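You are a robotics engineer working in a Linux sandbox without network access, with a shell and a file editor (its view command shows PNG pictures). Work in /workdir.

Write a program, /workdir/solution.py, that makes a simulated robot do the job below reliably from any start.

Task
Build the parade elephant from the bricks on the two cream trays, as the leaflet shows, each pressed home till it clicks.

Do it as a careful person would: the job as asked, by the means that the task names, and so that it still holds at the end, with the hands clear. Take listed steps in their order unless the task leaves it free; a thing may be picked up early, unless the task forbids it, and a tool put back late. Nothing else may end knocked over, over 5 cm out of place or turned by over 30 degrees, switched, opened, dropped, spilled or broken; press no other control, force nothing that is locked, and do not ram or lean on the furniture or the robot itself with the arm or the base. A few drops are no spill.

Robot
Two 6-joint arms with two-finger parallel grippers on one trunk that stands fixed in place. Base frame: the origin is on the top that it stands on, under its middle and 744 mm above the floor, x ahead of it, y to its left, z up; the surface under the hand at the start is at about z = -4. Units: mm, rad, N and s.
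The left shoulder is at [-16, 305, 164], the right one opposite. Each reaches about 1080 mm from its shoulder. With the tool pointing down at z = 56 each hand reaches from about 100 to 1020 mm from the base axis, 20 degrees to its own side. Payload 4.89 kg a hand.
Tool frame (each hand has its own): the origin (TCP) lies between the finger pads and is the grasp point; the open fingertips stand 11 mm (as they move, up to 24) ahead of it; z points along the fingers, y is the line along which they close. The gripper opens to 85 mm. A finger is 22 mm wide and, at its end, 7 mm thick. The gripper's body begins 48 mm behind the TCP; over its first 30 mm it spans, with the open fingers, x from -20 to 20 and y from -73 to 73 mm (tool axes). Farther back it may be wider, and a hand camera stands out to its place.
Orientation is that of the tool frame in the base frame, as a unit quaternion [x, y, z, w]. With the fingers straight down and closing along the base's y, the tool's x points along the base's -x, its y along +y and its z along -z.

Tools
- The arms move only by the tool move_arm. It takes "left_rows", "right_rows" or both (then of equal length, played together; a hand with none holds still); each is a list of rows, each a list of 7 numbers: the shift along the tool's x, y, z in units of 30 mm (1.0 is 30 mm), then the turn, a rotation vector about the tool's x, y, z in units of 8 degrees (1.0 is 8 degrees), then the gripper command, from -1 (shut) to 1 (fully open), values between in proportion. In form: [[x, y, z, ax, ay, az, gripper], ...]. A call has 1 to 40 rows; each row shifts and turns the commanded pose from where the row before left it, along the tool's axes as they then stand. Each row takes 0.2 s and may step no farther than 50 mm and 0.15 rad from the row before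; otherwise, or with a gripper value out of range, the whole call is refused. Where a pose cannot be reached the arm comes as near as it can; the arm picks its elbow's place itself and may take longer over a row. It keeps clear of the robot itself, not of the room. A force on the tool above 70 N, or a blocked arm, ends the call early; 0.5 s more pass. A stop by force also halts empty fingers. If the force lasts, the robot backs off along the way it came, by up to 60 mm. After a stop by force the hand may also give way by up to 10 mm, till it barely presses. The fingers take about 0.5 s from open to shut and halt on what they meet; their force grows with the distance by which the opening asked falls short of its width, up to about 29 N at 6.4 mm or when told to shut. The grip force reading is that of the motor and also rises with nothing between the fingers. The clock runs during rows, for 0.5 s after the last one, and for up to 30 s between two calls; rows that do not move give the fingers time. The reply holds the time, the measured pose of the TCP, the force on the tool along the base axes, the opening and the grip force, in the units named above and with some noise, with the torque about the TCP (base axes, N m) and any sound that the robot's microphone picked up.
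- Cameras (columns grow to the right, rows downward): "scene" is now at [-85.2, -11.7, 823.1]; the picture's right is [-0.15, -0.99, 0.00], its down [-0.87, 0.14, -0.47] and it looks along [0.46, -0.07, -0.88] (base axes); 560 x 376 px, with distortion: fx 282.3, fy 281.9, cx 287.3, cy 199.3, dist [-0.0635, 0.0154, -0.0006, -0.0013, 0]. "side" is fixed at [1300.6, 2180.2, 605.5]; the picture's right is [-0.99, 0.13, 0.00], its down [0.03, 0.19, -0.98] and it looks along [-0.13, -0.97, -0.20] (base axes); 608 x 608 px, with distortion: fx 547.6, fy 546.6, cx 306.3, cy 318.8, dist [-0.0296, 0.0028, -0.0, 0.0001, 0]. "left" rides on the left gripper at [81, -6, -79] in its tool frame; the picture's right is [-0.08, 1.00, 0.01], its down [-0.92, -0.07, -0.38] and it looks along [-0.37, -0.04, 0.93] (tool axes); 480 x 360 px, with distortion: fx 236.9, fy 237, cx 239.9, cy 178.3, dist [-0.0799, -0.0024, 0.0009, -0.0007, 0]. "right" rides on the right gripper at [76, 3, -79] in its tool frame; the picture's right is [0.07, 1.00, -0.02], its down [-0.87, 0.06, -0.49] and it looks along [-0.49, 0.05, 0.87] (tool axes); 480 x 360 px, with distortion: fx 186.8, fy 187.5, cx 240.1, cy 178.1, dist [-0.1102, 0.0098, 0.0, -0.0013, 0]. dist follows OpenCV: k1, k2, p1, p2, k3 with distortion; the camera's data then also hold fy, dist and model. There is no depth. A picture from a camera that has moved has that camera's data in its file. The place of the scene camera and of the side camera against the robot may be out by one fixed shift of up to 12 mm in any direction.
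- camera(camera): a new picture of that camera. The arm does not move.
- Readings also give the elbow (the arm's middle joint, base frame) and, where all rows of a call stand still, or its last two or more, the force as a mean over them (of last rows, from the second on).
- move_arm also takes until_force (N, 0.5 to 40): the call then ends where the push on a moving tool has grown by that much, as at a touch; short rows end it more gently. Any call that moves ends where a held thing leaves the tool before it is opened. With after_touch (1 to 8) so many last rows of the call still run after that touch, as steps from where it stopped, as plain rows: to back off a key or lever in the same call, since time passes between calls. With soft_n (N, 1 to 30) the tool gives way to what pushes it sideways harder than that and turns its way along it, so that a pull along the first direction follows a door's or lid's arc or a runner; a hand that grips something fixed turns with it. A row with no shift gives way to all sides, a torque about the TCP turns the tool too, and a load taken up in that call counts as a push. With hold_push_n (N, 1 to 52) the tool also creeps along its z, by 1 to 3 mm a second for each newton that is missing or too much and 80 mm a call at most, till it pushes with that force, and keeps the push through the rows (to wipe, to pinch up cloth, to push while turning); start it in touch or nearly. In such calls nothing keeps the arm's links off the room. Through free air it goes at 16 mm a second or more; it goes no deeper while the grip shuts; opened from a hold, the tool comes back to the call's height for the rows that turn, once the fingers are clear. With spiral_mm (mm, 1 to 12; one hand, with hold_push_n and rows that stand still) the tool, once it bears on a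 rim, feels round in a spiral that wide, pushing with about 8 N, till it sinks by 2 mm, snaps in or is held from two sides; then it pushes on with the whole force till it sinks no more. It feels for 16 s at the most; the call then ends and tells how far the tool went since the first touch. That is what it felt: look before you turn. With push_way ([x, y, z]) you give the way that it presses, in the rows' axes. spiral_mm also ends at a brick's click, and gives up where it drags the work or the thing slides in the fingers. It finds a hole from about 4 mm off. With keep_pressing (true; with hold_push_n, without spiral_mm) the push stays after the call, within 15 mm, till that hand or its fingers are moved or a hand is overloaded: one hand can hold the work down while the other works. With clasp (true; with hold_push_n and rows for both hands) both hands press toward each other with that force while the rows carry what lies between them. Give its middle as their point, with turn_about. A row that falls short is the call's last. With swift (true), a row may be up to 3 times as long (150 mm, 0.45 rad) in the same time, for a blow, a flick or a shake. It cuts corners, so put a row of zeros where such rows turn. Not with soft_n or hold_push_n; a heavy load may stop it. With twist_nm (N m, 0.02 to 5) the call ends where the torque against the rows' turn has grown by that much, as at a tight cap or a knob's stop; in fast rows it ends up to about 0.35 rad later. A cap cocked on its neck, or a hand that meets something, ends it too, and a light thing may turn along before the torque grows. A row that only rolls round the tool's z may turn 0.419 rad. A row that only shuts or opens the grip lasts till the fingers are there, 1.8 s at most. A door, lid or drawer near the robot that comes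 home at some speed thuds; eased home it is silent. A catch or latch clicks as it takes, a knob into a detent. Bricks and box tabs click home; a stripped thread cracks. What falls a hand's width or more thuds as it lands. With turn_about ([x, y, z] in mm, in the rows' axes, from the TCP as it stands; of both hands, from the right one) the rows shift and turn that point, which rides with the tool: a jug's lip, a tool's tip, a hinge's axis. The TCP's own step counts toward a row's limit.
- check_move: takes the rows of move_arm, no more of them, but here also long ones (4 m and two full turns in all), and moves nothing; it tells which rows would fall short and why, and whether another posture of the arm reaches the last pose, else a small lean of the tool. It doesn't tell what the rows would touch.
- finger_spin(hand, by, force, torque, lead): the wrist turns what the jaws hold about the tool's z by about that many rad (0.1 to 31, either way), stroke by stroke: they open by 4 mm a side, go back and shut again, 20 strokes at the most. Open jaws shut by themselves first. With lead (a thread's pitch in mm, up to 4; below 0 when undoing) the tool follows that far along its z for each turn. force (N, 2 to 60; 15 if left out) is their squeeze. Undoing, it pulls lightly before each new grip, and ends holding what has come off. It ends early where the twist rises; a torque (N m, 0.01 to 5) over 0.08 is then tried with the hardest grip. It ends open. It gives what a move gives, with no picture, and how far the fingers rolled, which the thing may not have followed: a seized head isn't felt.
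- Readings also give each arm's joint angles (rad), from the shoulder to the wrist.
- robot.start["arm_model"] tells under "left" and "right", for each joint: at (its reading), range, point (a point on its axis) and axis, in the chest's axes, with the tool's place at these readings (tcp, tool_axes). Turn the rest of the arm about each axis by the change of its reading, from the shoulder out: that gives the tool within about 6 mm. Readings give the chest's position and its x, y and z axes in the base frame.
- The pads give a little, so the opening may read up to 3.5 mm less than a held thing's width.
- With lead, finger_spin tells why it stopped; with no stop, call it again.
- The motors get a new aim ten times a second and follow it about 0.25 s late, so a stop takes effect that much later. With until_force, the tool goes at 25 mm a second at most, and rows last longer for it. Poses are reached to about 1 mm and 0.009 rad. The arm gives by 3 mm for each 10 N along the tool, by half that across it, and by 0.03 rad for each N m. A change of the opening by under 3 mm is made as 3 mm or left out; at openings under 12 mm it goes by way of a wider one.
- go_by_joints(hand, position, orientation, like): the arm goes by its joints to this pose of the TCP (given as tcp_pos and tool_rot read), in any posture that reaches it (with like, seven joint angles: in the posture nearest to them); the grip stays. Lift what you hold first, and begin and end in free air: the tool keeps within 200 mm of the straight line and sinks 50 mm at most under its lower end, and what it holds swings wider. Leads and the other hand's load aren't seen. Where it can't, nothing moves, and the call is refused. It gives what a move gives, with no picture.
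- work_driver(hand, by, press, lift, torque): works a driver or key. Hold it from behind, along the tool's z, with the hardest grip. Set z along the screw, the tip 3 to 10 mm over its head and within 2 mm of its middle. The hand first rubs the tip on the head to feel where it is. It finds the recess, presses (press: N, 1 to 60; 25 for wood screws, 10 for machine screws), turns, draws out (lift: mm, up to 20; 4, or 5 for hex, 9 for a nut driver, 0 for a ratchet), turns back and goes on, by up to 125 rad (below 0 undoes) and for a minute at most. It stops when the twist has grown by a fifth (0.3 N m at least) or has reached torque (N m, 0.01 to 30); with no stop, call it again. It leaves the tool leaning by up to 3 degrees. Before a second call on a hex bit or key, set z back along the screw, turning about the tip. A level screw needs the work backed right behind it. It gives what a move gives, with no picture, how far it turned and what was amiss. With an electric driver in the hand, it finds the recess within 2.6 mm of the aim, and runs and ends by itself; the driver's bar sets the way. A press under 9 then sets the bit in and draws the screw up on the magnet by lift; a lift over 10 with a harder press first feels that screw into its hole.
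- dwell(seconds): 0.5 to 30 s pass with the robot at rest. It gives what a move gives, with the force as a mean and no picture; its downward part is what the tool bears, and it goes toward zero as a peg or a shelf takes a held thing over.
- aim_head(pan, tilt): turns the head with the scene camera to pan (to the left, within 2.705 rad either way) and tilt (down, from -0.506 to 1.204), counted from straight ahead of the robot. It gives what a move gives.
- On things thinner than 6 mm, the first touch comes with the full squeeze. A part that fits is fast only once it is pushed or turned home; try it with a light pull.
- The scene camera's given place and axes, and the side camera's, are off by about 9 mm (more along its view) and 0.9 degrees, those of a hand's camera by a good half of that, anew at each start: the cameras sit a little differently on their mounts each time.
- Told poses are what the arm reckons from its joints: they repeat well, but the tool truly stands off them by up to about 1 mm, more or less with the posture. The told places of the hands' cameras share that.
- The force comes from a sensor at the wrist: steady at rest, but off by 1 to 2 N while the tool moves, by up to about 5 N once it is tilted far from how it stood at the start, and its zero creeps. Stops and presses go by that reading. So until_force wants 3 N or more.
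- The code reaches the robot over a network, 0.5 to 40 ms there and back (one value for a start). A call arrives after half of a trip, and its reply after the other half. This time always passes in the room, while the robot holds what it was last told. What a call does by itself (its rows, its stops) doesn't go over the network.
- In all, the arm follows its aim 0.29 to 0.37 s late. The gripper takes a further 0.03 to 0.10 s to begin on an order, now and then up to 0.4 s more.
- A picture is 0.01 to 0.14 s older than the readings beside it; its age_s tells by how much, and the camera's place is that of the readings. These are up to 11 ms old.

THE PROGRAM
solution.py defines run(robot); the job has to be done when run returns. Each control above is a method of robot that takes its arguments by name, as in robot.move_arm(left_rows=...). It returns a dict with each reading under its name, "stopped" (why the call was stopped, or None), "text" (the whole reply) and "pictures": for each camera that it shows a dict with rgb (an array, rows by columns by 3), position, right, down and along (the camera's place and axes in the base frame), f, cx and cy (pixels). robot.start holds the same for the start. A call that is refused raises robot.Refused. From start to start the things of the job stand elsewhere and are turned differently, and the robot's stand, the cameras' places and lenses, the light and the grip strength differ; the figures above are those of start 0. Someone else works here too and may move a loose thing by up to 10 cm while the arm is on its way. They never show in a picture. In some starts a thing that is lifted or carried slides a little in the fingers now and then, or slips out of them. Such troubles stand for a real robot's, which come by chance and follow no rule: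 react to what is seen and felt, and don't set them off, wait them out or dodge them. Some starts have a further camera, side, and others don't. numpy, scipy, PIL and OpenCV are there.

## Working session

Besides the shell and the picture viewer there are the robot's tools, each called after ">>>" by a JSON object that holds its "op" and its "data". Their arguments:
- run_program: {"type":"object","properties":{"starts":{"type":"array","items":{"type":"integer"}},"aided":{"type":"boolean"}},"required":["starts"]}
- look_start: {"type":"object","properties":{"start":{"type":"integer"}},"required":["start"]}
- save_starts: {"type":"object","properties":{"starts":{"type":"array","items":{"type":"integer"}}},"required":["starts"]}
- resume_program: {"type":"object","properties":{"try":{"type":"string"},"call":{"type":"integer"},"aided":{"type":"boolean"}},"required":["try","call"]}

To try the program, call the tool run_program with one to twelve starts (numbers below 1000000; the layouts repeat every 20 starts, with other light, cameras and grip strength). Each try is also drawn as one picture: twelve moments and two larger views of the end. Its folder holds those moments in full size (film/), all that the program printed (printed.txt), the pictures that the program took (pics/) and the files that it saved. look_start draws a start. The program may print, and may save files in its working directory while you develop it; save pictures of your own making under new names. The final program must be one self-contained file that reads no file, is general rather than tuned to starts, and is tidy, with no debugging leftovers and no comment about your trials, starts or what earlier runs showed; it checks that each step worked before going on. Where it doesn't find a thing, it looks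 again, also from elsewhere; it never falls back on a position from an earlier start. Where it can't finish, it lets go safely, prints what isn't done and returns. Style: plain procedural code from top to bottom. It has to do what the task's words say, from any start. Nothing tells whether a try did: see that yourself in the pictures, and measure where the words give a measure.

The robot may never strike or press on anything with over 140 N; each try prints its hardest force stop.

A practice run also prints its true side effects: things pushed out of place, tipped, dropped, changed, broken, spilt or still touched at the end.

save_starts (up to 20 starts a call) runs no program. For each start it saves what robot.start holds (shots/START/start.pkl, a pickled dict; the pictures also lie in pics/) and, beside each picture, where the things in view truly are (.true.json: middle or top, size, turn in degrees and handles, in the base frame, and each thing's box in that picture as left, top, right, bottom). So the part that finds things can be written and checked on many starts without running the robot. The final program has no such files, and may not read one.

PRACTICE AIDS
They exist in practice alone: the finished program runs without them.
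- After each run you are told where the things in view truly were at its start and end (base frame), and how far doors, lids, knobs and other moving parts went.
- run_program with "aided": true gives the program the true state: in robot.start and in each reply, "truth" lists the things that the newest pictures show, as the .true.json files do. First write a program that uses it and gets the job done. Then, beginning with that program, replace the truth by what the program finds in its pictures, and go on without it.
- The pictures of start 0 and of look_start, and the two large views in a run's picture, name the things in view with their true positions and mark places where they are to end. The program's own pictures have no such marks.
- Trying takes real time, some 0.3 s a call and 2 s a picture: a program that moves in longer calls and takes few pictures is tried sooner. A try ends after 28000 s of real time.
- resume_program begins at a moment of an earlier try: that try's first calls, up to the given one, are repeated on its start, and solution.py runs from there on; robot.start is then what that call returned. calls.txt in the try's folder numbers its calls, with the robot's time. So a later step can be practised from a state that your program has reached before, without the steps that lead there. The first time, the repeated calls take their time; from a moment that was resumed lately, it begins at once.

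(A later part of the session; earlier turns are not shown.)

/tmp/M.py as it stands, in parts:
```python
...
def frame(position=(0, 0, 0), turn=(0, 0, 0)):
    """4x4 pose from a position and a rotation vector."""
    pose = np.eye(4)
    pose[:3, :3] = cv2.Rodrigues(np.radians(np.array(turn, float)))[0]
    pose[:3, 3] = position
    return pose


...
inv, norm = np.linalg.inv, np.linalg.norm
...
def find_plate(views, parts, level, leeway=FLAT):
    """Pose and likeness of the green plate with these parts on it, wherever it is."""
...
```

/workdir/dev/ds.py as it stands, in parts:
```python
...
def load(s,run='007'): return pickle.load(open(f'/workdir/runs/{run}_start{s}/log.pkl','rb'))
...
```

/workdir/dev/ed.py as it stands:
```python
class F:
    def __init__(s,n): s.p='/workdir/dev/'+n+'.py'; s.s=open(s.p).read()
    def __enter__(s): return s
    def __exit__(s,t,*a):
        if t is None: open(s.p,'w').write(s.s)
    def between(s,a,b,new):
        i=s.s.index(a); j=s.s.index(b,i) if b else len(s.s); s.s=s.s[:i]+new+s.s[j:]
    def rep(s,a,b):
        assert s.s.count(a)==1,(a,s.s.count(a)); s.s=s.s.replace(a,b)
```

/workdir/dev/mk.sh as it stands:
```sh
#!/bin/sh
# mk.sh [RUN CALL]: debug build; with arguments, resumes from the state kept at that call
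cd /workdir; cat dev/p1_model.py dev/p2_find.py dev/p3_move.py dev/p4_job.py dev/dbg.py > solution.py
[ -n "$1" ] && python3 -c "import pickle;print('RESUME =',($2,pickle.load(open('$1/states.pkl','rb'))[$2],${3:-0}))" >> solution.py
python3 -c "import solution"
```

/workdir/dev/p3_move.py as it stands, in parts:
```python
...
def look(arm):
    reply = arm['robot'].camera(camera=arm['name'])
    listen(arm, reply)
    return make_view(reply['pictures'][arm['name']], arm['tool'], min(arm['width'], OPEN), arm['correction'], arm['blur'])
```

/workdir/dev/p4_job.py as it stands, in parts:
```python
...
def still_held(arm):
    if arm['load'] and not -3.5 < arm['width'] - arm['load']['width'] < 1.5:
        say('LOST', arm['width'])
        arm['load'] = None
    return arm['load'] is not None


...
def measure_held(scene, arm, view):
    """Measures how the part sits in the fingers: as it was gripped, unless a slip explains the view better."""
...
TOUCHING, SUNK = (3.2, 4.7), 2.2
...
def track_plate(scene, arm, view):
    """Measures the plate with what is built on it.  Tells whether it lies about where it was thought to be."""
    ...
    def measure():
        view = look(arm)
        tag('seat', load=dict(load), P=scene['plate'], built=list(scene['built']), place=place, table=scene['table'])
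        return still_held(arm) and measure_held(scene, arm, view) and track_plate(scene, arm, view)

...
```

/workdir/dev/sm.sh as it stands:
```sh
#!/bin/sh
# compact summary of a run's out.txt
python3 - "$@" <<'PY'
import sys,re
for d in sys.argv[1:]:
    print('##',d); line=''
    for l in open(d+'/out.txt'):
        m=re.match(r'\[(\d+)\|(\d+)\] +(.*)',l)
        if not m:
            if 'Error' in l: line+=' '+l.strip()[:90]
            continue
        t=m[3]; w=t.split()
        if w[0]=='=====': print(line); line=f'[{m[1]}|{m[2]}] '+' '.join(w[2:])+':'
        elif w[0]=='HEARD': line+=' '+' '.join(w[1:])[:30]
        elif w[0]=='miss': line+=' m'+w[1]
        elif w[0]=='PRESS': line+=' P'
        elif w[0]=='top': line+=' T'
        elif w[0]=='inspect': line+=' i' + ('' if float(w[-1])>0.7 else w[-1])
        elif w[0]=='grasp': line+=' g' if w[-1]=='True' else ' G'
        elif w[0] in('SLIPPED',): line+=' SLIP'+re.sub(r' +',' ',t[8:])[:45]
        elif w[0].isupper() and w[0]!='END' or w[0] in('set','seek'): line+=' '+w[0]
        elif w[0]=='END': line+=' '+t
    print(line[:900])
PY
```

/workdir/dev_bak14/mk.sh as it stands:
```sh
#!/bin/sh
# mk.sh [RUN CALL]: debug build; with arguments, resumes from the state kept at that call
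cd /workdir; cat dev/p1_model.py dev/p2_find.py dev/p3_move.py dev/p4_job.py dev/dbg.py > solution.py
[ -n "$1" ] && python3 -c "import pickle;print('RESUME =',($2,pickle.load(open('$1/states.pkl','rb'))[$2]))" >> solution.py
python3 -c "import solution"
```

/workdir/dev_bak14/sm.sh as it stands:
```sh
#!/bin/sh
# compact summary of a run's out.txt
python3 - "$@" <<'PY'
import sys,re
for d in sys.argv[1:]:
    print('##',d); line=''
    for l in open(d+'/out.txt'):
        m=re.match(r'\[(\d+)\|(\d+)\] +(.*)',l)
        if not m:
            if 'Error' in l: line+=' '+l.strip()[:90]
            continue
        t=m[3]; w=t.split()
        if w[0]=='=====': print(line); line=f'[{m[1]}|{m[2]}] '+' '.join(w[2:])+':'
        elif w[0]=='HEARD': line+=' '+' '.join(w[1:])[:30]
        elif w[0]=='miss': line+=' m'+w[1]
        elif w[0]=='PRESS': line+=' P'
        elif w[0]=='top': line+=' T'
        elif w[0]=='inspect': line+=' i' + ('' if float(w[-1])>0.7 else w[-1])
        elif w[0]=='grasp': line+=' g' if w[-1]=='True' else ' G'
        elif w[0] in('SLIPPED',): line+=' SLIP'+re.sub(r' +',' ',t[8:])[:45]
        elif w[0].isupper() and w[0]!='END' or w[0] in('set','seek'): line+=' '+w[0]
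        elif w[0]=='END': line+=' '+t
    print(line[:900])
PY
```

```bash
cd /workdir/dev && sed -n 330,620p p4_job.py
```

```text
        rooms = [room_round(solid, frame(shift * share) @ part['pose'], points) for share in (0.25, 0.5, 0.75, 1)]
        return min(rooms[-1], 20) + 10 * min(*rooms, 0) - norm(shift) / 20

    shift = max((apply(frame(turn=(0, 0, way)), (far, 0, 0)) for way in range(0, 360, 15) for far in (15, 25, 40)), key=room_along)
    corners = apply(part['pose'], with_studs(kind))
    summit = corners[corners[:, 2] > corners[:, 2].max() - 2].mean(0)
    top = frame(summit + (0, 0, tip_ahead(ON_STUDS)), (0, 0, yaw_of(as_it_lies(part)[0])))
    arm['opening'] = ON_STUDS
    for tool in sorted((top @ hand_pose((0, 0, 0), yaw) for yaw in range(0, 360, 90)), key=lambda tool: abs(heading(tool))):
        if follow(arm, route(arm, raised(tool, 12), safe_height(scene), [tool, frame(shift) @ tool])):
            say('SLIDE', shift)
            if press(arm, 16, 3.5):
                move(arm, [frame(shift) @ arm['aim']], 3, hold_push_n=5)
                say('  slid', six(inv(frame(shift) @ tool) @ arm['tool']), arm['force'])
                arm['aim'] = arm['tool']
                part['pose'] = frame(shift) @ part['pose']
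            follow(arm, [raised(arm['aim'], 30)], 15)
            return


def still_held(arm):
    if arm['load'] and not -3.5 < arm['width'] - arm['load']['width'] < 1.5:
        say('LOST', arm['width'])
        arm['load'] = None
    return arm['load'] is not None


def beside_held(arm, view):
    return without(view, [(arm['load']['kind'], view['tool'] @ arm['load']['pose'])]) if arm['load'] else view


def measure_held(scene, arm, view):
    """Measures how the part sits in the fingers: as it was gripped, unless a slip explains the view better."""
    load = arm['load']
    spot, camera = (view['tool'] @ load['pose'])[:3, 3], view['pose'][:2, 3]
    view = without(view, [(kind, pose) for kind, pose in placed(scene['plate'], scene['built'])
                          if pose[2, 3] + KINDS[kind][3] > spot[2] and norm(pose[:2, 3] - camera) < norm(spot[:2] - camera)])
    middle = view['tool'] @ frame(apply(load['gripped'], (0, 0, KINDS[load['kind']][3] / 2)))
    parts = [(load['kind'], inv(middle) @ view['tool'] @ load['gripped'])]
    pose, likeness = fit([view], parts, middle, (0.3, 5, 0.02, 0.05, 0.1, 0.2))
    say('  held', six(inv(middle) @ pose), likeness)
    for x, z, pitch in SLIPS:
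        slipped, score = fit([view], parts, middle @ frame((x, 0, z), (0, pitch, 0)), (5, 5, 5, 0.05, 5, 0.2), (2, 1))
        slip = inv(middle) @ slipped
        say('     slip', six(slip), score)
        if score > max(likeness + (0.04 if slip[2, 3] > 1.5 else 0.12), 0.5) and (np.abs(slip[:3, 3]) < (10, 2, 12)).all():
            pose, likeness = slipped, score
            load['gripped'] = inv(view['tool']) @ pose @ parts[0][1]
            say('  SLIPPED', six(slip), likeness)
        if likeness > ALIKE:
            break
    if likeness > 0.45:
        load['pose'] = inv(view['tool']) @ pose @ parts[0][1]
    return likeness > 0.45


def let_go(arm):
    set_grip(arm, min(arm['width'] + 8, OPEN))
    arm['load'] = None
    follow(arm, [arm['aim'] @ frame((0, 0, -35))], 15)


def set_down(scene, arm, taker):
    """Puts the held part down, as upright as can be, on a free spot of the taker's tray."""
    kind, tray = arm['load']['kind'], scene['trays'][taker['name']]
    lean = best_lean(arm['load']['pose'])[0]
    lying = lean @ arm['load']['pose']
    lowest = np.vstack([apply(lying, with_studs(kind)), apply(lean, np.vstack(gripper_solids(arm['width'])))])[:, 2].min()
    lean = frame((*-middle_of(kind, lying)[:2], -lowest)) @ lean
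    points, cells = obstacles(scene), GRID[::8, ::8]
    spots = cells[(tray_depth(tray, cells) > 25) & (norm(cells - taker['base'], axis=-1) > 275)]
    spots = sorted(spots, key=lambda spot: -norm(points[:, :2] - spot, axis=1).min())
    options = []
    for spot, yaw in itertools.product(spots[:25], range(-100, 101, 20)):
        floor = frame((*spot, floor_at(scene, spot)), (0, 0, yaw))
        tool = floor @ lean
        room = min(room_round([planes_of(with_studs(kind))], tool @ arm['load']['pose'], points),
                   room_round(hand_planes(42), floor @ hand_pose((0, 0, 24), 0), points),
                   room_round(hand_planes(arm['load']['width'] + 8), tool, points))
        if leans_safely(arm, tool) and room > 0:
            options.append((abs(yaw) / 30 - min(room, 15), tool))
    for cost, tool in sorted(options, key=lambda option: option[0])[:60]:
        arrived = follow(arm, route(arm, raised(tool, 20), safe_height(scene) + 10, [tool]))
        if not still_held(arm):
            return
        if arrived:
            say('set down', six(tool), cost, best_lean(arm['load']['pose'])[1])
            press(arm, 26, 3.5, 1.5)
            say('   at', six(inv(tool) @ arm['tool']))
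            pose = tool @ arm['load']['pose']
            scene['loose'].append({'kind': kind, 'pose': pose, 'likeness': ALIKE, 'tries': -1})
            let_go(arm)
            return
    raise RuntimeError(f'there is no room to put the {kind} down')


def fetch(scene, kind):
    """Gets a part of this kind into a hand, held so that it can be built in, and gives that arm."""
    def effort(part):
        on_plate = norm((part['pose'] - scene['plate'])[:2, 3]) < 100
        return part['tries'] - 2 * on_plate - (part['likeness'] > 0) / 2 - part['pose'][0, 3] / 2000

    for _ in range(25):
        parts = [part for part in scene['loose'] if kind in ([part['kind']] if part['likeness'] else look_alikes(part['kind']))]
        if not parts:
            survey(scene)
            continue
        part = min(parts, key=effort)
        part['tries'] += 1
        spot = middle_of(part['kind'], part['pose'])[:2]
        arms = sorted(scene['arms'], key=lambda arm: -tray_depth(scene['trays'][arm['name']], spot))
        arm = arms[part['tries'] % 5 == 4]
        take_turn(scene, arm)
        if not inspect(scene, arm, part):
            scene['false spots'].append(spot)
            survey(scene)
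        elif part['kind'] == kind or part['pose'][2, 2] < UPRIGHT:
            grasp = take(scene, arm, part)
            if grasp is None:
                slide_free(scene, arm, part)
            elif arm['load'] and grasp['direct']:
                return arm
            elif arm['load']:
                set_down(scene, arm, arm)
    raise RuntimeError(f'no {kind} could be taken')


# ---------------------------------------------------------------- building

# how far above its seat a part stands when it first touches the studs, and when it has gone in
TOUCHING, SUNK = (3.2, 4.7), 2.2
# the shifts from the measured place that are tried, one after the other, till a part goes in
NUDGES = [(0, 0), (0, 0), (1, 0), (-1, 0), (0, 0.8), (0, -0.8), (2, 0), (-2, 0), (0, 0)]


def track_plate(scene, arm, view):
    """Measures the plate with what is built on it.  Tells whether it lies about where it was thought to be."""
    before = raised(scene['plate'], scene['table'] - scene['plate'][2, 3])
    view = beside_held(arm, view)
    pose, likeness = max((fit([view], scene['built'], before, FLAT, scales) for scales in [(1,), (4, 2, 1)]), key=lambda result: result[1])
    elsewhere = find_plate([view], scene['built'], scene['table'])[1] if len(scene['built']) < 4 else 0.0
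    say('  plate', six(inv(before) @ pose)[[0, 1, 5]], likeness, elsewhere)
    moved = norm(apply(pose, shape('base')[0]) - apply(before, shape('base')[0]), axis=1).max()
    if likeness > max(0.55, elsewhere - 0.03) and moved < 8:
        scene['plate'] = pose
    return scene['plate'] is pose


def away_from_neighbours(scene, kind, place):
    """A small shift, in the plate's axes, that keeps a part off the walls beside its place on its way down."""
    own = apply(place, shape(kind)[0])
    shift = np.zeros(2)
    for other, pose in scene['built']:
        corners = apply(pose, shape(other)[0])
        gaps = np.maximum(corners.min(0) - own.max(0), own.min(0) - corners.max(0))[:2]
        if abs(pose[2, 3] - place[2, 3]) < 1 and gaps.max() < 1:
            shift[gaps.argmax()] = 2 * np.sign((place - pose)[gaps.argmax(), 3])
    return shift


def bearing_spots(scene, kind, place):
    """Where, along its own x, a part rests on those below it."""
    own, spots = shape(kind)[0], set()
    for other, pose in scene['built']:
        corners = apply(inv(place) @ pose, shape(other)[0])
        low, high = np.maximum(corners.min(0), own.min(0)), np.minimum(corners.max(0), own.max(0))
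        if abs(corners[:, 2].max()) < 1 and (high - low)[:2].min() > 1:
            spots.add(-6 if KINDS[kind][4] else round((low[0] + high[0]) / 2))
    return sorted(spots)


def seat(scene, arm, place):
    """Sets the held part on its place and presses it in.  Tells whether it is there to be let go of."""
    load, kind = arm['load'], arm['load']['kind']
    places = [place @ frame(turn=(0, 0, turn)) for turn in (0, 180)[:1 + (symmetry(kind) < 360)]]
    place = min(places, key=lambda place: abs(wrist_angle(arm, scene['plate'] @ place @ inv(load['pose']))[1]))
    clicks, nudges = arm['clicks'], list(NUDGES)

    def over(height, shift=(0, 0)):
        return scene['plate'] @ frame((*shift, height)) @ place @ inv(load['pose'])

    def offsets():
        """How far each corner of the part stands from where it belongs, in the plate's axes."""
        return apply(inv(scene['plate']) @ arm['tool'] @ load['pose'], shape(kind)[0] * (1, 1, 0)) - apply(place, shape(kind)[0] * (1, 1, 0))

    def measure():
        view = look(arm)
        tag('seat', load=dict(load), P=scene['plate'], built=list(scene['built']), place=place, table=scene['table'])
        return still_held(arm) and measure_held(scene, arm, view) and track_plate(scene, arm, view)

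    if not (go(scene, arm, over(40)) and measure() and follow(arm, [over(30, away_from_neighbours(scene, kind, place))], 10)):
        return False
    if press(arm, 19, 6, 3) and offsets()[:, 2].mean() > 14:
        say('  BLOCKED', offsets().mean(0))
        return False
    allowed = 0.8
    while nudges and still_held(arm):
        follow(arm, [raised(arm['aim'], 3), over(9, nudges[0]), over(6.5, nudges[0])], 3)
        if not press(arm, 10, 4, 0.6):
            return False
        height = offsets()[:, 2].mean()
        say('  touch', offsets().mean(0), arm['clicks'] - clicks, arm['force'])
        if arm['clicks'] == clicks and height > SUNK:
            for key in ('pose', 'gripped'):
                load[key] = load[key] @ frame((0, 0, np.clip(height, *TOUCHING) - height))
            seen = measure()
            miss = norm(offsets()[:, :2] - nudges[0], axis=1).max()
            say('  miss', miss, offsets().mean(0), seen)
            if seen and miss > allowed and allowed < 1.5:
                allowed += 0.2
                continue
        press(arm, 20, 24)
        say('  PRESS', kind, nudges[0], offsets().mean(0), arm['clicks'] - clicks, arm['force'])
        if arm['clicks'] > clicks:
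            return True
        height = offsets()[:, 2].mean()
        measure()
        say('  seen after', offsets().mean(0))
        if still_held(arm) and max(height, offsets()[:, 2].mean()) < SUNK:
            return True
        nudges, allowed = nudges[1:], 0.8
    return still_held(arm)


def press_home(scene, arm, kind, place, clicks):
    """Presses on the part's studs with the fingertips, ever harder, till it has clicked.  Gives how far it stands too high."""
    arm['opening'], heights = ON_STUDS, []
    for shift, speed in [(0, 1.5), (-5, 3), (5, 3), (0, 4.5), (0, 4.5)]:
        for x in bearing_spots(scene, kind, place):
            top = scene['plate'] @ place @ frame((x + shift, 0, KINDS[kind][3] + STUD_HEIGHT + tip_ahead(ON_STUDS)))
            tool = min((top @ hand_pose((0, 0, 0), yaw) for yaw in (0, 180)), key=lambda tool: abs(wrap(heading(tool) - heading(arm['aim']))))
            follow(arm, [raised(tool, 14)] * 3 + [raised(tool, 7)], 10)
            press(arm, 32, 38, speed)
            heights.append(arm['tool'][2, 3] - tool[2, 3])
            say('  top', x, shift, six(inv(tool) @ arm['tool']), arm['width'], arm['clicks'] - clicks)
            follow(arm, [raised(arm['aim'], 14 - heights[-1])], 10)
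        if arm['clicks'] > clicks:
            return 0.0
        if min(heights) < -SUNK:
            return min(heights)
    return np.median(heights)


def build_in(scene, kind, place):
    """Fetches a part and presses it home on its place.  Tells whether it clicked."""
    for _ in range(8):
        arm = fetch(scene, kind)
        clicks, seated = arm['clicks'], seat(scene, arm, place)
        for _ in range(3):
            if not seated and still_held(arm):
                seek_plate(scene, arm)
                seated = still_held(arm) and seat(scene, arm, place)
        if seated:
            move(arm, [raised(arm['aim'], -1.5)], rest=0)
            let_go(arm)
            if abs(press_home(scene, arm, kind, place, clicks)) < SUNK:
                scene['built'].append((kind, place))
                return arm['clicks'] > clicks
        if still_held(arm):
            set_down(scene, arm, next(other for other in scene['arms'] if other is not arm))
            continue
        spot = arm['tool'][:2, 3]
        below = {'kind': kind, 'pose': frame((*spot, floor_at(scene, spot)), (0, 0, heading(arm['tool']))), 'likeness': 0.0, 'tries': 0}
        scene['loose'].append(below)
        if not inspect(scene, arm, below):
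            survey(scene)
    raise RuntimeError(f'the {kind} did not go in')


def build(scene):
    for step, kind, x, y, layer, turn in LEAFLET[len(scene['built']) - 1:]:
        say('=====', step, kind, x, y, layer)
        keep(scene)
        place = frame((x * PITCH, y * PITCH, KINDS['base'][3] + layer * BRICK), (0, 0, turn))
        if not build_in(scene, kind, place):
            print(f'Step {step}: the {kind} sits on its place, but no click was heard.')
    for arm in scene['arms']:
        park(arm)


def run(robot):
    scene = {'arms': [make_arm(robot, 'left'), make_arm(robot, 'right')], 'table': 0.0, 'built': alone('base'),
             'trays': {}, 'loose': [], 'surveys': 0, 'false spots': []}
    for arm in scene['arms']:
        park(arm)
    for arm in scene['arms']:
        calibrate(scene, arm)
    survey(scene)
    build(scene)
```

```bash
cd /workdir/dev && python3 - <<'E'
from ed import F
with F('p1_model') as f: f.rep("SLOPE_LIP = 5.0","SLOPE_LIP = 6.4")
with F('p4_job') as f:
    f.rep("""    if likeness > 0.45:
        load['pose'] = inv(view['tool']) @ pose @ parts[0][1]
    return likeness > 0.45
""","""    load['pose'] = inv(view['tool']) @ pose @ parts[0][1] if likeness > 0.35 else load['gripped']
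""")
    f.rep("""    elsewhere = find_plate([view], scene['built'], scene['table'])[1] if len(scene['built']) < 4 else 0.0
""","""    doubtful = likeness < 0.7 or len(scene['built']) < 4
    elsewhere = find_plate([view], scene['built'], scene['table'])[1] if doubtful else 0.0
""")
    f.rep("likeness > max(0.55, elsewhere - 0.03)","likeness > max(0.45, elsewhere - 0.03)")
    f.rep("""    def measure():
        view = look(arm)""","""    def measure(held_too=True):
        view = look(arm)""")
    f.rep("""        return still_held(arm) and measure_held(scene, arm, view) and track_plate(scene, arm, view)
""","""        if still_held(arm) and held_too:
            measure_held(scene, arm, view)
        return still_held(arm) and track_plate(scene, arm, view)
""")
    f.rep("""            for key in ('pose', 'gripped'):
                load[key] = load[key] @ frame((0, 0, np.clip(height, *TOUCHING) - height))
            seen = measure()
""","""            surprise = np.clip(height, *TOUCHING) - height
            for key in ('pose', 'gripped'):
                load[key] = load[key] @ frame((0, 0, surprise))
            seen = measure(abs(surprise) > 0.5)
""")
E
./mk.sh
```

```text
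(no output)
```

>>> {"op": "run_program", "data": {"starts": [19,7,2,6,1,9], "aided": true}}

```text
start 19: the program ran to its end; ended at 1231 s after 718 calls; force stops 0; side effects: none; picture: runs/016_start19/film.png
truly, at the start (base frame, mm): green base plate middle [285.0, -109.0, 4.0], turned 78.0 degrees; grey two-by-two brick middle [266.0, -467.0, 15.0], turned -147.0 degrees; grey two-by-two brick middle [481.0, 129.0, 15.0], turned -112.0 degrees; grey two-by-two brick middle [187.0, -470.0, 15.0], turned 104.0 degrees; grey two-by-two brick middle [374.0, 43.0, 15.0], turned -26.0 degrees; grey two-by-two brick middle [401.0, -337.0, 15.0], turned -98.0 degrees; grey two-by-two brick middle [264.0, 242.0, 15.0], turned -104.0 degrees; grey two-by-six brick middle [341.0, -316.0, 15.0], turned 96.0 degrees; grey two-by-two brick middle [100.0, 104.0, 11.0], turned 50.0 degrees; red two-by-four brick middle [263.0, -311.0, 15.0], turned -120.0 degrees; grey two-by-two sloped brick middle [345.0, 99.0, 15.0], turned 42.0 degrees; grey two-by-four brick middle [459.0, 222.0, 15.0], turned 62.0 degrees; pink two-by-two sloped brick middle [330.0, 195.0, 15.0], turned 24.0 degrees; pink two-by-two sloped brick middle [341.0, -439.0, 15.0], turned 91.0 degrees; grey two-by-two sloped brick middle [192.0, -418.0, 15.0], turned -150.0 degrees; yellow two-by-two brick middle [460.0, 65.0, 15.0], turned -66.0 degrees
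truly, at the end (base frame, mm): green base plate middle [308.0, -106.0, 4.0], turned 80.0 degrees; grey two-by-two brick middle [300.0, -153.0, 36.0], turned -100.0 degrees; grey two-by-two brick middle [299.0, -153.0, 17.0], turned 170.0 degrees; grey two-by-two brick middle [319.0, -43.0, 36.0], turned -100.0 degrees; grey two-by-two brick middle [319.0, -43.0, 17.0], turned -100.0 degrees; grey two-by-two brick middle [311.0, -90.0, 17.0], turned -10.0 degrees; grey two-by-two brick middle [311.0, -90.0, 36.0], turned 170.0 degrees; grey two-by-six brick middle [305.0, -122.0, 55.0], turned -100.0 degrees; grey two-by-two brick middle [319.0, -43.0, 55.0], turned -10.0 degrees; red two-by-four brick middle [305.0, -122.0, 75.0], turned -10.0 degrees; grey two-by-two sloped brick middle [300.0, -154.0, 75.0], turned -100.0 degrees; grey two-by-four brick middle [317.0, -59.0, 75.0], turned -100.0 degrees; pink two-by-two sloped brick middle [298.0, -72.0, 94.0], turned 170.0 degrees; pink two-by-two sloped brick middle [330.0, -78.0, 94.0], turned -10.0 degrees; grey two-by-two sloped brick middle [319.0, -43.0, 94.0], turned 80.0 degrees; yellow two-by-two brick middle [305.0, -122.0, 94.0], turned 170.0 degrees

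start 7: the program ran to its end; ended at 1166 s after 737 calls; force stops 0; side effects: none; picture: runs/016_start7/film.png
truly, at the start (base frame, mm): green base plate middle [230.0, -61.0, 5.0], turned 5.0 degrees; grey two-by-two brick middle [289.0, -395.0, 16.0], turned -4.0 degrees; grey two-by-two brick middle [212.0, -291.0, 16.0], turned 30.0 degrees; grey two-by-two brick middle [449.0, 179.0, 16.0], turned 168.0 degrees; grey two-by-two brick middle [239.0, -420.0, 16.0], turned 103.0 degrees; grey two-by-two brick middle [352.0, -390.0, 16.0], turned 88.0 degrees; grey two-by-two brick middle [314.0, 255.0, 16.0], turned -52.0 degrees; grey two-by-six brick middle [366.0, -269.0, 16.0], turned -137.0 degrees; grey two-by-two brick middle [109.0, 173.0, 12.0], turned 47.0 degrees; red two-by-four brick middle [280.0, -221.0, 16.0], turned 95.0 degrees; grey two-by-two sloped brick middle [247.0, 248.0, 16.0], turned -20.0 degrees; grey two-by-four brick middle [361.0, 307.0, 16.0], turned -122.0 degrees; pink two-by-two sloped brick middle [427.0, 272.0, 16.0], turned 144.0 degrees; pink two-by-two sloped brick middle [427.0, 352.0, 16.0], turned 35.0 degrees; grey two-by-two sloped brick middle [238.0, 140.0, 16.0], turned -90.0 degrees; yellow two-by-two brick middle [222.0, -349.0, 16.0], turned -91.0 degrees
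truly, at the end (base frame, mm): green base plate middle [232.0, -59.0, 5.0], turned 7.0 degrees; grey two-by-two brick middle [296.0, -51.0, 18.0], turned 7.0 degrees; grey two-by-two brick middle [296.0, -51.0, 37.0], turned 7.0 degrees; grey two-by-two brick middle [185.0, -65.0, 18.0], turned -173.0 degrees; grey two-by-two brick middle [185.0, -65.0, 37.0], turned 97.0 degrees; grey two-by-two brick middle [248.0, -57.0, 18.0], turned 97.0 degrees; grey two-by-two brick middle [248.0, -57.0, 37.0], turned -83.0 degrees; grey two-by-six brick middle [216.0, -61.0, 57.0], turned -173.0 degrees; grey two-by-two brick middle [296.0, -51.0, 57.0], turned 7.0 degrees; red two-by-four brick middle [216.0, -61.0, 76.0], turned -83.0 degrees; grey two-by-two sloped brick middle [185.0, -65.0, 76.0], turned -173.0 degrees; grey two-by-four brick middle [280.0, -53.0, 76.0], turned -173.0 degrees; pink two-by-two sloped brick middle [266.0, -71.0, 95.0], turned -83.0 degrees; pink two-by-two sloped brick middle [262.0, -39.0, 95.0], turned 97.0 degrees; grey two-by-two sloped brick middle [296.0, -51.0, 95.0], turned 7.0 degrees; yellow two-by-two brick middle [216.0, -61.0, 95.0], turned 97.0 degrees

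start 2: the program ran to its end; ended at 1082 s after 699 calls; force stops 0; side effects: none; picture: runs/016_start2/film.png
truly, at the start (base frame, mm): green base plate middle [422.0, -17.0, 2.0], turned -31.0 degrees; grey two-by-two brick middle [268.0, -277.0, 13.0], turned 92.0 degrees; grey two-by-two brick middle [341.0, -343.0, 13.0], turned 155.0 degrees; grey two-by-two brick middle [378.0, -284.0, 13.0], turned 160.0 degrees; grey two-by-two brick middle [454.0, 180.0, 13.0], turned 42.0 degrees; grey two-by-two brick middle [325.0, 195.0, 13.0], turned 64.0 degrees; grey two-by-two brick middle [480.0, 141.0, 13.0], turned -139.0 degrees; grey two-by-six brick middle [344.0, -204.0, 13.0], turned 87.0 degrees; grey two-by-two brick middle [231.0, 250.0, 9.0], turned 153.0 degrees; red two-by-four brick middle [492.0, 308.0, 13.0], turned -112.0 degrees; grey two-by-two sloped brick middle [228.0, -183.0, 13.0], turned 170.0 degrees; grey two-by-four brick middle [393.0, -215.0, 13.0], turned -92.0 degrees; pink two-by-two sloped brick middle [444.0, 368.0, 13.0], turned 148.0 degrees; pink two-by-two sloped brick middle [381.0, 187.0, 13.0], turned -94.0 degrees; grey two-by-two sloped brick middle [204.0, -281.0, 13.0], turned 172.0 degrees; yellow two-by-two brick middle [527.0, 268.0, 13.0], turned 142.0 degrees
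truly, at the end (base frame, mm): green base plate middle [423.0, -13.0, 2.0], turned -33.0 degrees; grey two-by-two brick middle [370.0, 22.0, 34.0], turned 57.0 degrees; grey two-by-two brick middle [464.0, -39.0, 34.0], turned 147.0 degrees; grey two-by-two brick middle [370.0, 22.0, 15.0], turned 147.0 degrees; grey two-by-two brick middle [410.0, -4.0, 15.0], turned -33.0 degrees; grey two-by-two brick middle [410.0, -4.0, 34.0], turned 57.0 degrees; grey two-by-two brick middle [464.0, -39.0, 15.0], turned -123.0 degrees; grey two-by-six brick middle [437.0, -22.0, 53.0], turned -33.0 degrees; grey two-by-two brick middle [370.0, 22.0, 53.0], turned 147.0 degrees; red two-by-four brick middle [437.0, -21.0, 73.0], turned 57.0 degrees; grey two-by-two sloped brick middle [370.0, 22.0, 92.0], turned 147.0 degrees; grey two-by-four brick middle [383.0, 13.0, 73.0], turned 147.0 degrees; pink two-by-two sloped brick middle [405.0, 18.0, 92.0], turned 57.0 degrees; pink two-by-two sloped brick middle [388.0, -9.0, 92.0], turned -123.0 degrees; grey two-by-two sloped brick middle [464.0, -39.0, 73.0], turned -33.0 degrees; yellow two-by-two brick middle [437.0, -21.0, 92.0], turned 147.0 degrees

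start 6: the program ran to its end; ended at 1144 s after 708 calls; force stops 0; side effects: none; picture: runs/016_start6/film.png
truly, at the start (base frame, mm): green base plate middle [283.0, -33.0, 5.0], turned 172.0 degrees; grey two-by-two brick middle [166.0, 135.0, 16.0], turned 79.0 degrees; grey two-by-two brick middle [186.0, 301.0, 16.0], turned -150.0 degrees; grey two-by-two brick middle [247.0, 200.0, 16.0], turned -79.0 degrees; grey two-by-two brick middle [313.0, 204.0, 16.0], turned 130.0 degrees; grey two-by-two brick middle [407.0, -388.0, 16.0], turned 21.0 degrees; grey two-by-two brick middle [228.0, -378.0, 16.0], turned -77.0 degrees; grey two-by-six brick middle [363.0, -237.0, 16.0], turned 152.0 degrees; grey two-by-two brick middle [79.0, 250.0, 12.0], turned 162.0 degrees; red two-by-four brick middle [218.0, -265.0, 16.0], turned 11.0 degrees; grey two-by-two sloped brick middle [265.0, 290.0, 16.0], turned -2.0 degrees; grey two-by-four brick middle [359.0, 327.0, 16.0], turned -161.0 degrees; pink two-by-two sloped brick middle [216.0, -330.0, 16.0], turned -106.0 degrees; pink two-by-two sloped brick middle [408.0, -312.0, 16.0], turned 127.0 degrees; grey two-by-two sloped brick middle [321.0, -396.0, 16.0], turned 86.0 degrees; yellow two-by-two brick middle [191.0, 246.0, 16.0], turned -71.0 degrees
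truly, at the end (base frame, mm): green base plate middle [293.0, -31.0, 5.0], turned 172.0 degrees; grey two-by-two brick middle [278.0, -29.0, 37.0], turned 82.0 degrees; grey two-by-two brick middle [341.0, -38.0, 37.0], turned -98.0 degrees; grey two-by-two brick middle [230.0, -22.0, 56.0], turned -98.0 degrees; grey two-by-two brick middle [278.0, -29.0, 18.0], turned 82.0 degrees; grey two-by-two brick middle [341.0, -38.0, 18.0], turned -8.0 degrees; grey two-by-two brick middle [230.0, -22.0, 18.0], turned -98.0 degrees; grey two-by-six brick middle [309.0, -33.0, 56.0], turned 172.0 degrees; grey two-by-two brick middle [230.0, -22.0, 37.0], turned 82.0 degrees; red two-by-four brick middle [309.0, -33.0, 76.0], turned 82.0 degrees; grey two-by-two sloped brick middle [230.0, -22.0, 95.0], turned 172.0 degrees; grey two-by-four brick middle [246.0, -24.0, 76.0], turned 172.0 degrees; pink two-by-two sloped brick middle [260.0, -42.0, 95.0], turned -98.0 degrees; pink two-by-two sloped brick middle [264.0, -11.0, 95.0], turned 82.0 degrees; grey two-by-two sloped brick middle [341.0, -38.0, 76.0], turned -8.0 degrees; yellow two-by-two brick middle [309.0, -33.0, 95.0], turned -98.0 degrees

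start 1: the program ran to its end; ended at 970 s after 614 calls; force stops 0; side effects: none; picture: runs/016_start1/film.png
truly, at the start (base frame, mm): green base plate middle [320.0, -35.0, -1.0], turned 154.0 degrees; grey two-by-two brick middle [332.0, -389.0, 9.0], turned -147.0 degrees; grey two-by-two brick middle [331.0, 129.0, 9.0], turned 13.0 degrees; grey two-by-two brick middle [347.0, 300.0, 9.0], turned 146.0 degrees; grey two-by-two brick middle [231.0, 267.0, 9.0], turned -19.0 degrees; grey two-by-two brick middle [357.0, -288.0, 9.0], turned -158.0 degrees; grey two-by-two brick middle [297.0, -304.0, 9.0], turned -37.0 degrees; grey two-by-six brick middle [479.0, -218.0, 9.0], turned 21.0 degrees; grey two-by-two brick middle [150.0, 198.0, 5.0], turned 54.0 degrees; red two-by-four brick middle [484.0, -367.0, 9.0], turned 152.0 degrees; grey two-by-two sloped brick middle [279.0, 322.0, 9.0], turned -75.0 degrees; grey two-by-four brick middle [412.0, 197.0, 9.0], turned -118.0 degrees; pink two-by-two sloped brick middle [321.0, 212.0, 9.0], turned 98.0 degrees; pink two-by-two sloped brick middle [414.0, 336.0, 9.0], turned 82.0 degrees; grey two-by-two sloped brick middle [403.0, -371.0, 9.0], turned -130.0 degrees; yellow two-by-two brick middle [487.0, -310.0, 9.0], turned -123.0 degrees
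truly, at the end (base frame, mm): green base plate middle [322.0, -35.0, -1.0], turned 155.0 degrees; grey two-by-two brick middle [365.0, -55.0, 11.0], turned 155.0 degrees; grey two-by-two brick middle [307.0, -28.0, 31.0], turned 65.0 degrees; grey two-by-two brick middle [365.0, -55.0, 31.0], turned 155.0 degrees; grey two-by-two brick middle [264.0, -8.0, 31.0], turned -25.0 degrees; grey two-by-two brick middle [307.0, -28.0, 11.0], turned 155.0 degrees; grey two-by-two brick middle [264.0, -8.0, 11.0], turned -25.0 degrees; grey two-by-six brick middle [336.0, -42.0, 50.0], turned -25.0 degrees; grey two-by-two brick middle [264.0, -8.0, 50.0], turned 65.0 degrees; red two-by-four brick middle [336.0, -42.0, 69.0], turned -115.0 degrees; grey two-by-two sloped brick middle [365.0, -55.0, 69.0], turned -25.0 degrees; grey two-by-four brick middle [278.0, -15.0, 69.0], turned 155.0 degrees; pink two-by-two sloped brick middle [286.0, -36.0, 88.0], turned -115.0 degrees; pink two-by-two sloped brick middle [300.0, -7.0, 88.0], turned 65.0 degrees; grey two-by-two sloped brick middle [264.0, -8.0, 88.0], turned 155.0 degrees; yellow two-by-two brick middle [336.0, -42.0, 88.0], turned -115.0 degrees

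start 9: the program ran to its end; ended at 1213 s after 769 calls; force stops 0; side effects: none; picture: runs/016_start9/film.png
truly, at the start (base frame, mm): green base plate middle [257.0, -2.0, -1.0], turned 35.0 degrees; grey two-by-two brick middle [377.0, 359.0, 10.0], turned 28.0 degrees; grey two-by-two brick middle [444.0, -280.0, 10.0], turned -60.0 degrees; grey two-by-two brick middle [238.0, -170.0, 10.0], turned -81.0 degrees; grey two-by-two brick middle [290.0, 362.0, 10.0], turned 41.0 degrees; grey two-by-two brick middle [410.0, 175.0, 10.0], turned -72.0 degrees; grey two-by-two brick middle [321.0, 197.0, 10.0], turned 0.0 degrees; grey two-by-six brick middle [350.0, -378.0, 10.0], turned -168.0 degrees; grey two-by-two brick middle [132.0, 206.0, 6.0], turned -95.0 degrees; red two-by-four brick middle [443.0, 345.0, 10.0], turned 90.0 degrees; grey two-by-two sloped brick middle [232.0, -355.0, 10.0], turned 74.0 degrees; grey two-by-four brick middle [242.0, -254.0, 10.0], turned -66.0 degrees; pink two-by-two sloped brick middle [413.0, -180.0, 10.0], turned 128.0 degrees; pink two-by-two sloped brick middle [360.0, 253.0, 10.0], turned 166.0 degrees; grey two-by-two sloped brick middle [212.0, 276.0, 10.0], turned -3.0 degrees; yellow two-by-two brick middle [376.0, -253.0, 10.0], turned 19.0 degrees
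truly, at the end (base frame, mm): green base plate middle [253.0, -6.0, -1.0], turned 32.0 degrees; grey two-by-two brick middle [308.0, 28.0, 12.0], turned 32.0 degrees; grey two-by-two brick middle [213.0, -32.0, 12.0], turned -58.0 degrees; grey two-by-two brick middle [308.0, 28.0, 31.0], turned 32.0 degrees; grey two-by-two brick middle [267.0, 2.0, 31.0], turned 32.0 degrees; grey two-by-two brick middle [267.0, 2.0, 12.0], turned 32.0 degrees; grey two-by-two brick middle [213.0, -32.0, 31.0], turned 32.0 degrees; grey two-by-six brick middle [240.0, -15.0, 51.0], turned -148.0 degrees; grey two-by-two brick middle [308.0, 28.0, 51.0], turned -58.0 degrees; red two-by-four brick middle [240.0, -15.0, 70.0], turned -58.0 degrees; grey two-by-two sloped brick middle [213.0, -32.0, 70.0], turned -147.0 degrees; grey two-by-four brick middle [294.0, 19.0, 70.0], turned 32.0 degrees; pink two-by-two sloped brick middle [272.0, 24.0, 89.0], turned 122.0 degrees; pink two-by-two sloped brick middle [289.0, -3.0, 89.0], turned -58.0 degrees; grey two-by-two sloped brick middle [308.0, 27.0, 89.0], turned 32.0 degrees; yellow two-by-two brick middle [240.0, -15.0, 89.0], turned 32.0 degrees
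```

```bash
cd /workdir && dev/sm.sh runs/016_start19 runs/016_start7 runs/016_start2 runs/016_start6 runs/016_start1 runs/016_start9; cat runs/016_*/printed.txt
```

```text
## runs/016_start19
 seek seek SURVEY
[22|82] grey 2x2 -3 0 0: i g m1.10 m1.23 m1.12 click P T
[28|113] grey 2x2 1 0 0: i g m0.46 click P T
[32|140] grey 2x2 4 0 0: i g m0.33 click P T
[36|167] grey 2x2 -3 0 1: i G set i g m0.75 P m0.57 click P T
[44|214] grey 2x2 1 0 1: i g m0.44 click P T
[48|241] grey 2x2 4 0 1: i i0.58 FALLEN i0.40 SURVEY i G set i g SLIP[ 0.87 0.47 2.62 0.01 0.99 -0.24] 0.69 m0.63 click P T
[67|336] grey 2x2 4 0 2: i g SLIP[ 0.66 -0.45 1.65 -0.01 1.04 0.18] 0.79 m1.23 m0.49 click P T
[72|366] grey 2x6 -1 0 2: i g seek SLIP[-0.17 0.44 2.86 0.03 0.49 -0.27] 0.78 m0.41 click P T T
[78|402] red 2x4 -1 0 3: i G set i g m0.52 click P T
[84|442] grey 2x4 3 0 3: i g m0.46 click P T T
[88|472] grey slope -3 0 3: i g m0.97 m1.14 m1.14 click P T
[94|503] pink slope 2 -1 4: i g m0.34 click P T
[98|531] pink slope 2 1 4: i g m1.11 m0.32 P m0.49 P m0.71 click P T
[107|571] yellow 2x2 -1 0 4: i g m0.83 m0.40 click P T
[112|599] grey slope 4 0 4: i G set i g seek m0.40 click P T
[120|649] orange plate -1 0 5: i G set i g m0.29 click P T
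[126|689] red plate 2 0 5: i g m0.59 click P T END time 1231.20 cpu 115.88
## runs/016_start7
 seek seek SURVEY
[22|82] grey 2x2 -3 0 0: i g m0.45 click P T
[26|107] grey 2x2 1 0 0: i g m0.60 click P T
[30|134] grey 2x2 4 0 0: i G set i g m0.70 click P T
[36|174] grey 2x2 -3 0 1: i G set i g m0.24 click P T
[42|214] grey 2x2 1 0 1: i g m0.51 click P T
[46|241] grey 2x2 4 0 1: i i G set i g m1.00 m0.97 click P T
[54|289] grey 2x2 4 0 2: i0.34 FALLEN i0.40 SURVEY i G set i g m0.57 click P T
[72|375] grey 2x6 -1 0 2: i g m0.48 click P T T
[76|405] red 2x4 -1 0 3: i g m0.25 click P T
[80|430] grey 2x4 3 0 3: i g m0.46 click P T T
[84|460] grey slope -3 0 3: i g m0.93 m0.80 click P T
[89|488] pink slope 2 -1 4: i g m0.80 m0.33 click P T
[94|516] pink slope 2 1 4: i g m0.30 click P T
[98|541] yellow 2x2 -1 0 4: i G set i g m0.62 P m0.58 P m0.81 m0.64 P m0.21 click P T
[111|605] grey slope 4 0 4: i g m0.90 m1.36 m1.03 click P T
[117|638] orange plate -1 0 5: i G set i g m0.46 click P T
[123|708] red plate 2 0 5: i g m0.55 click P T END time 1166.00 cpu 105.34
## runs/016_start2
 seek seek SURVEY
[22|82] grey 2x2 -3 0 0: i g m0.19 click P T
[26|107] grey 2x2 1 0 0: i g m0.95 m0.25 click P T
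[31|135] grey 2x2 4 0 0: i g m0.23 P m0.76 click P T
[37|167] grey 2x2 -3 0 1: i g m1.07 m0.25 P m0.81 m0.47 P m0.48 P m0.46 click P T
[49|213] grey 2x2 1 0 1: i g m0.73 click P T
[53|240] grey 2x2 4 0 1: i g m0.37 click P T
[57|267] grey 2x2 4 0 2: i i G set i g m0.33 click P T
[64|376] grey 2x6 -1 0 2: i g m0.61 click P T T
[68|406] red 2x4 -1 0 3: i g SLIP[-0.61 -0.51 2.67 -0.05 -0.92 0.54] 0.65 m0.63 click P T
[72|433] grey 2x4 3 0 3: i g m1.03 P m0.50 click P T T
[78|468] grey slope -3 0 3: i G set i g m1.02 m2.14 m1.10 click P T
[86|517] pink slope 2 -1 4: i g m0.50 click P T
[90|544] pink slope 2 1 4: i g m0.22 click P T
[94|569] yellow 2x2 -1 0 4: i g m0.68 click P T
[98|594] grey slope 4 0 4: i g m0.52 click P T
[102|621] orange plate -1 0 5: i G set i g m0.84 m0.64 click P T
[109|670] red plate 2 0 5: i g m0.30 click P T END time 1081.80 cpu 121.24
## runs/016_start6
 seek seek SURVEY
[22|82] grey 2x2 -3 0 0: i g m0.69 click P T
[26|109] grey 2x2 1 0 0: i i g m0.82 m0.62 click P T
[32|142] grey 2x2 4 0 0: i g NOT i i G set i g m0.89 m1.27 m1.07 click P T
[43|202] grey 2x2 -3 0 1: i G set i g m0.36 click P T
[49|246] grey 2x2 1 0 1: i g m0.17 click P T
[53|271] grey 2x2 4 0 1: i G set i g m0.30 click P T
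[59|313] grey 2x2 4 0 2: i0.27 FALLEN i0.22 SURVEY i g m0.49 click P T
[75|378] grey 2x6 -1 0 2: i g m0.47 P m0.32 click P T T
[81|413] red 2x4 -1 0 3: i G set i g m0.39 click P T
[87|453] grey 2x4 3 0 3: i g m0.32 click P T T
[91|483] grey slope -3 0 3: i g m0.83 m0.79 click P T
[96|513] pink slope 2 -1 4: i g m0.58 click P T
[100|538] pink slope 2 1 4: i G set i g m0.32 click P T
[106|582] yellow 2x2 -1 0 4: i G set i g m0.26 click P T
[112|624] grey slope 4 0 4: i g m0.99 m0.62 click P T
[117|652] orange plate -1 0 5: i g m0.70 click P T
[121|679] red plate 2 0 5: i g m0.59 click P T END time 1144.50 cpu 99.93
## runs/016_start1
 seek seek SURVEY
[22|82] grey 2x2 -3 0 0: i i g m0.85 m0.93 click P T
[28|115] grey 2x2 1 0 0: i g m0.32 click P T
[32|140] grey 2x2 4 0 0: i g m0.65 click P T
[36|165] grey 2x2 -3 0 1: i g m0.69 click P T
[40|192] grey 2x2 1 0 1: i g m0.56 click P T
[44|217] grey 2x2 4 0 1: i G set i g m0.24 click P T
[50|257] grey 2x2 4 0 2: i G set i g m0.40 click P T
[56|329] grey 2x6 -1 0 2: i g m0.66 click P T T
[60|359] red 2x4 -1 0 3: i g m0.18 click P T
[64|384] grey 2x4 3 0 3: i g SLIP[-0.03 -0.34 2.13 0.02 -0.59 0.12] 0.72 m0.45 click P T T
[68|414] grey slope -3 0 3: i G set i g m0.62 click P T
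[74|458] pink slope 2 -1 4: i g m0.38 click P T
[78|483] pink slope 2 1 4: i g m0.46 click P T
[82|508] yellow 2x2 -1 0 4: i g m0.20 click P T
[86|535] grey slope 4 0 4: i g m0.63 click P T
[90|560] orange plate -1 0 5: i g m0.38 click P T
[94|585] red plate 2 0 5: i g m0.55 click P T END time 969.90 cpu 73.03
## runs/016_start9
 seek seek SURVEY
[22|82] grey 2x2 -3 0 0: i g m0.98 m0.40 click P T
[27|112] grey 2x2 1 0 0: i g m1.19 m1.03 m1.32 m1.13 click P T
[34|148] grey 2x2 4 0 0: i g m0.50 P m0.70 click P T STOPPED
[40|178] grey 2x2 -3 0 1: i g m0.40 click P T
[44|203] grey 2x2 1 0 1: i G set i g m0.93 m0.89 click P T
[51|254] grey 2x2 4 0 1: i g m0.62 click P T
[55|281] grey 2x2 4 0 2: i i i G set i g m0.73 click P T
[63|331] grey 2x6 -1 0 2: i g seek seek seek set i g SLIP[-0.3 -0.38 2.01 -0. -0.34 0.85] 0.80 seek seek seek set BY i g seek m0.60 click P T T
[87|445] red 2x4 -1 0 3: i g m0.84 m0.55 click P T
[92|475] grey 2x4 3 0 3: i g m0.78 click P T T
[96|509] grey slope -3 0 3: i G set i g m0.60 click P T
[102|571] pink slope 2 -1 4: i g m0.81 m0.51 click P T
[107|601] pink slope 2 1 4: i g m0.62 click P T
[111|628] yellow 2x2 -1 0 4: i g m0.68 click P T
[115|653] grey slope 4 0 4: i G set i g m1.03 m0.92 click P T
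[122|698] orange plate -1 0 5: i G set i g m0.38 click P T
[128|740] red plate 2 0 5: i g m0.47 click P T END time 1213.40 cpu 115.39
```

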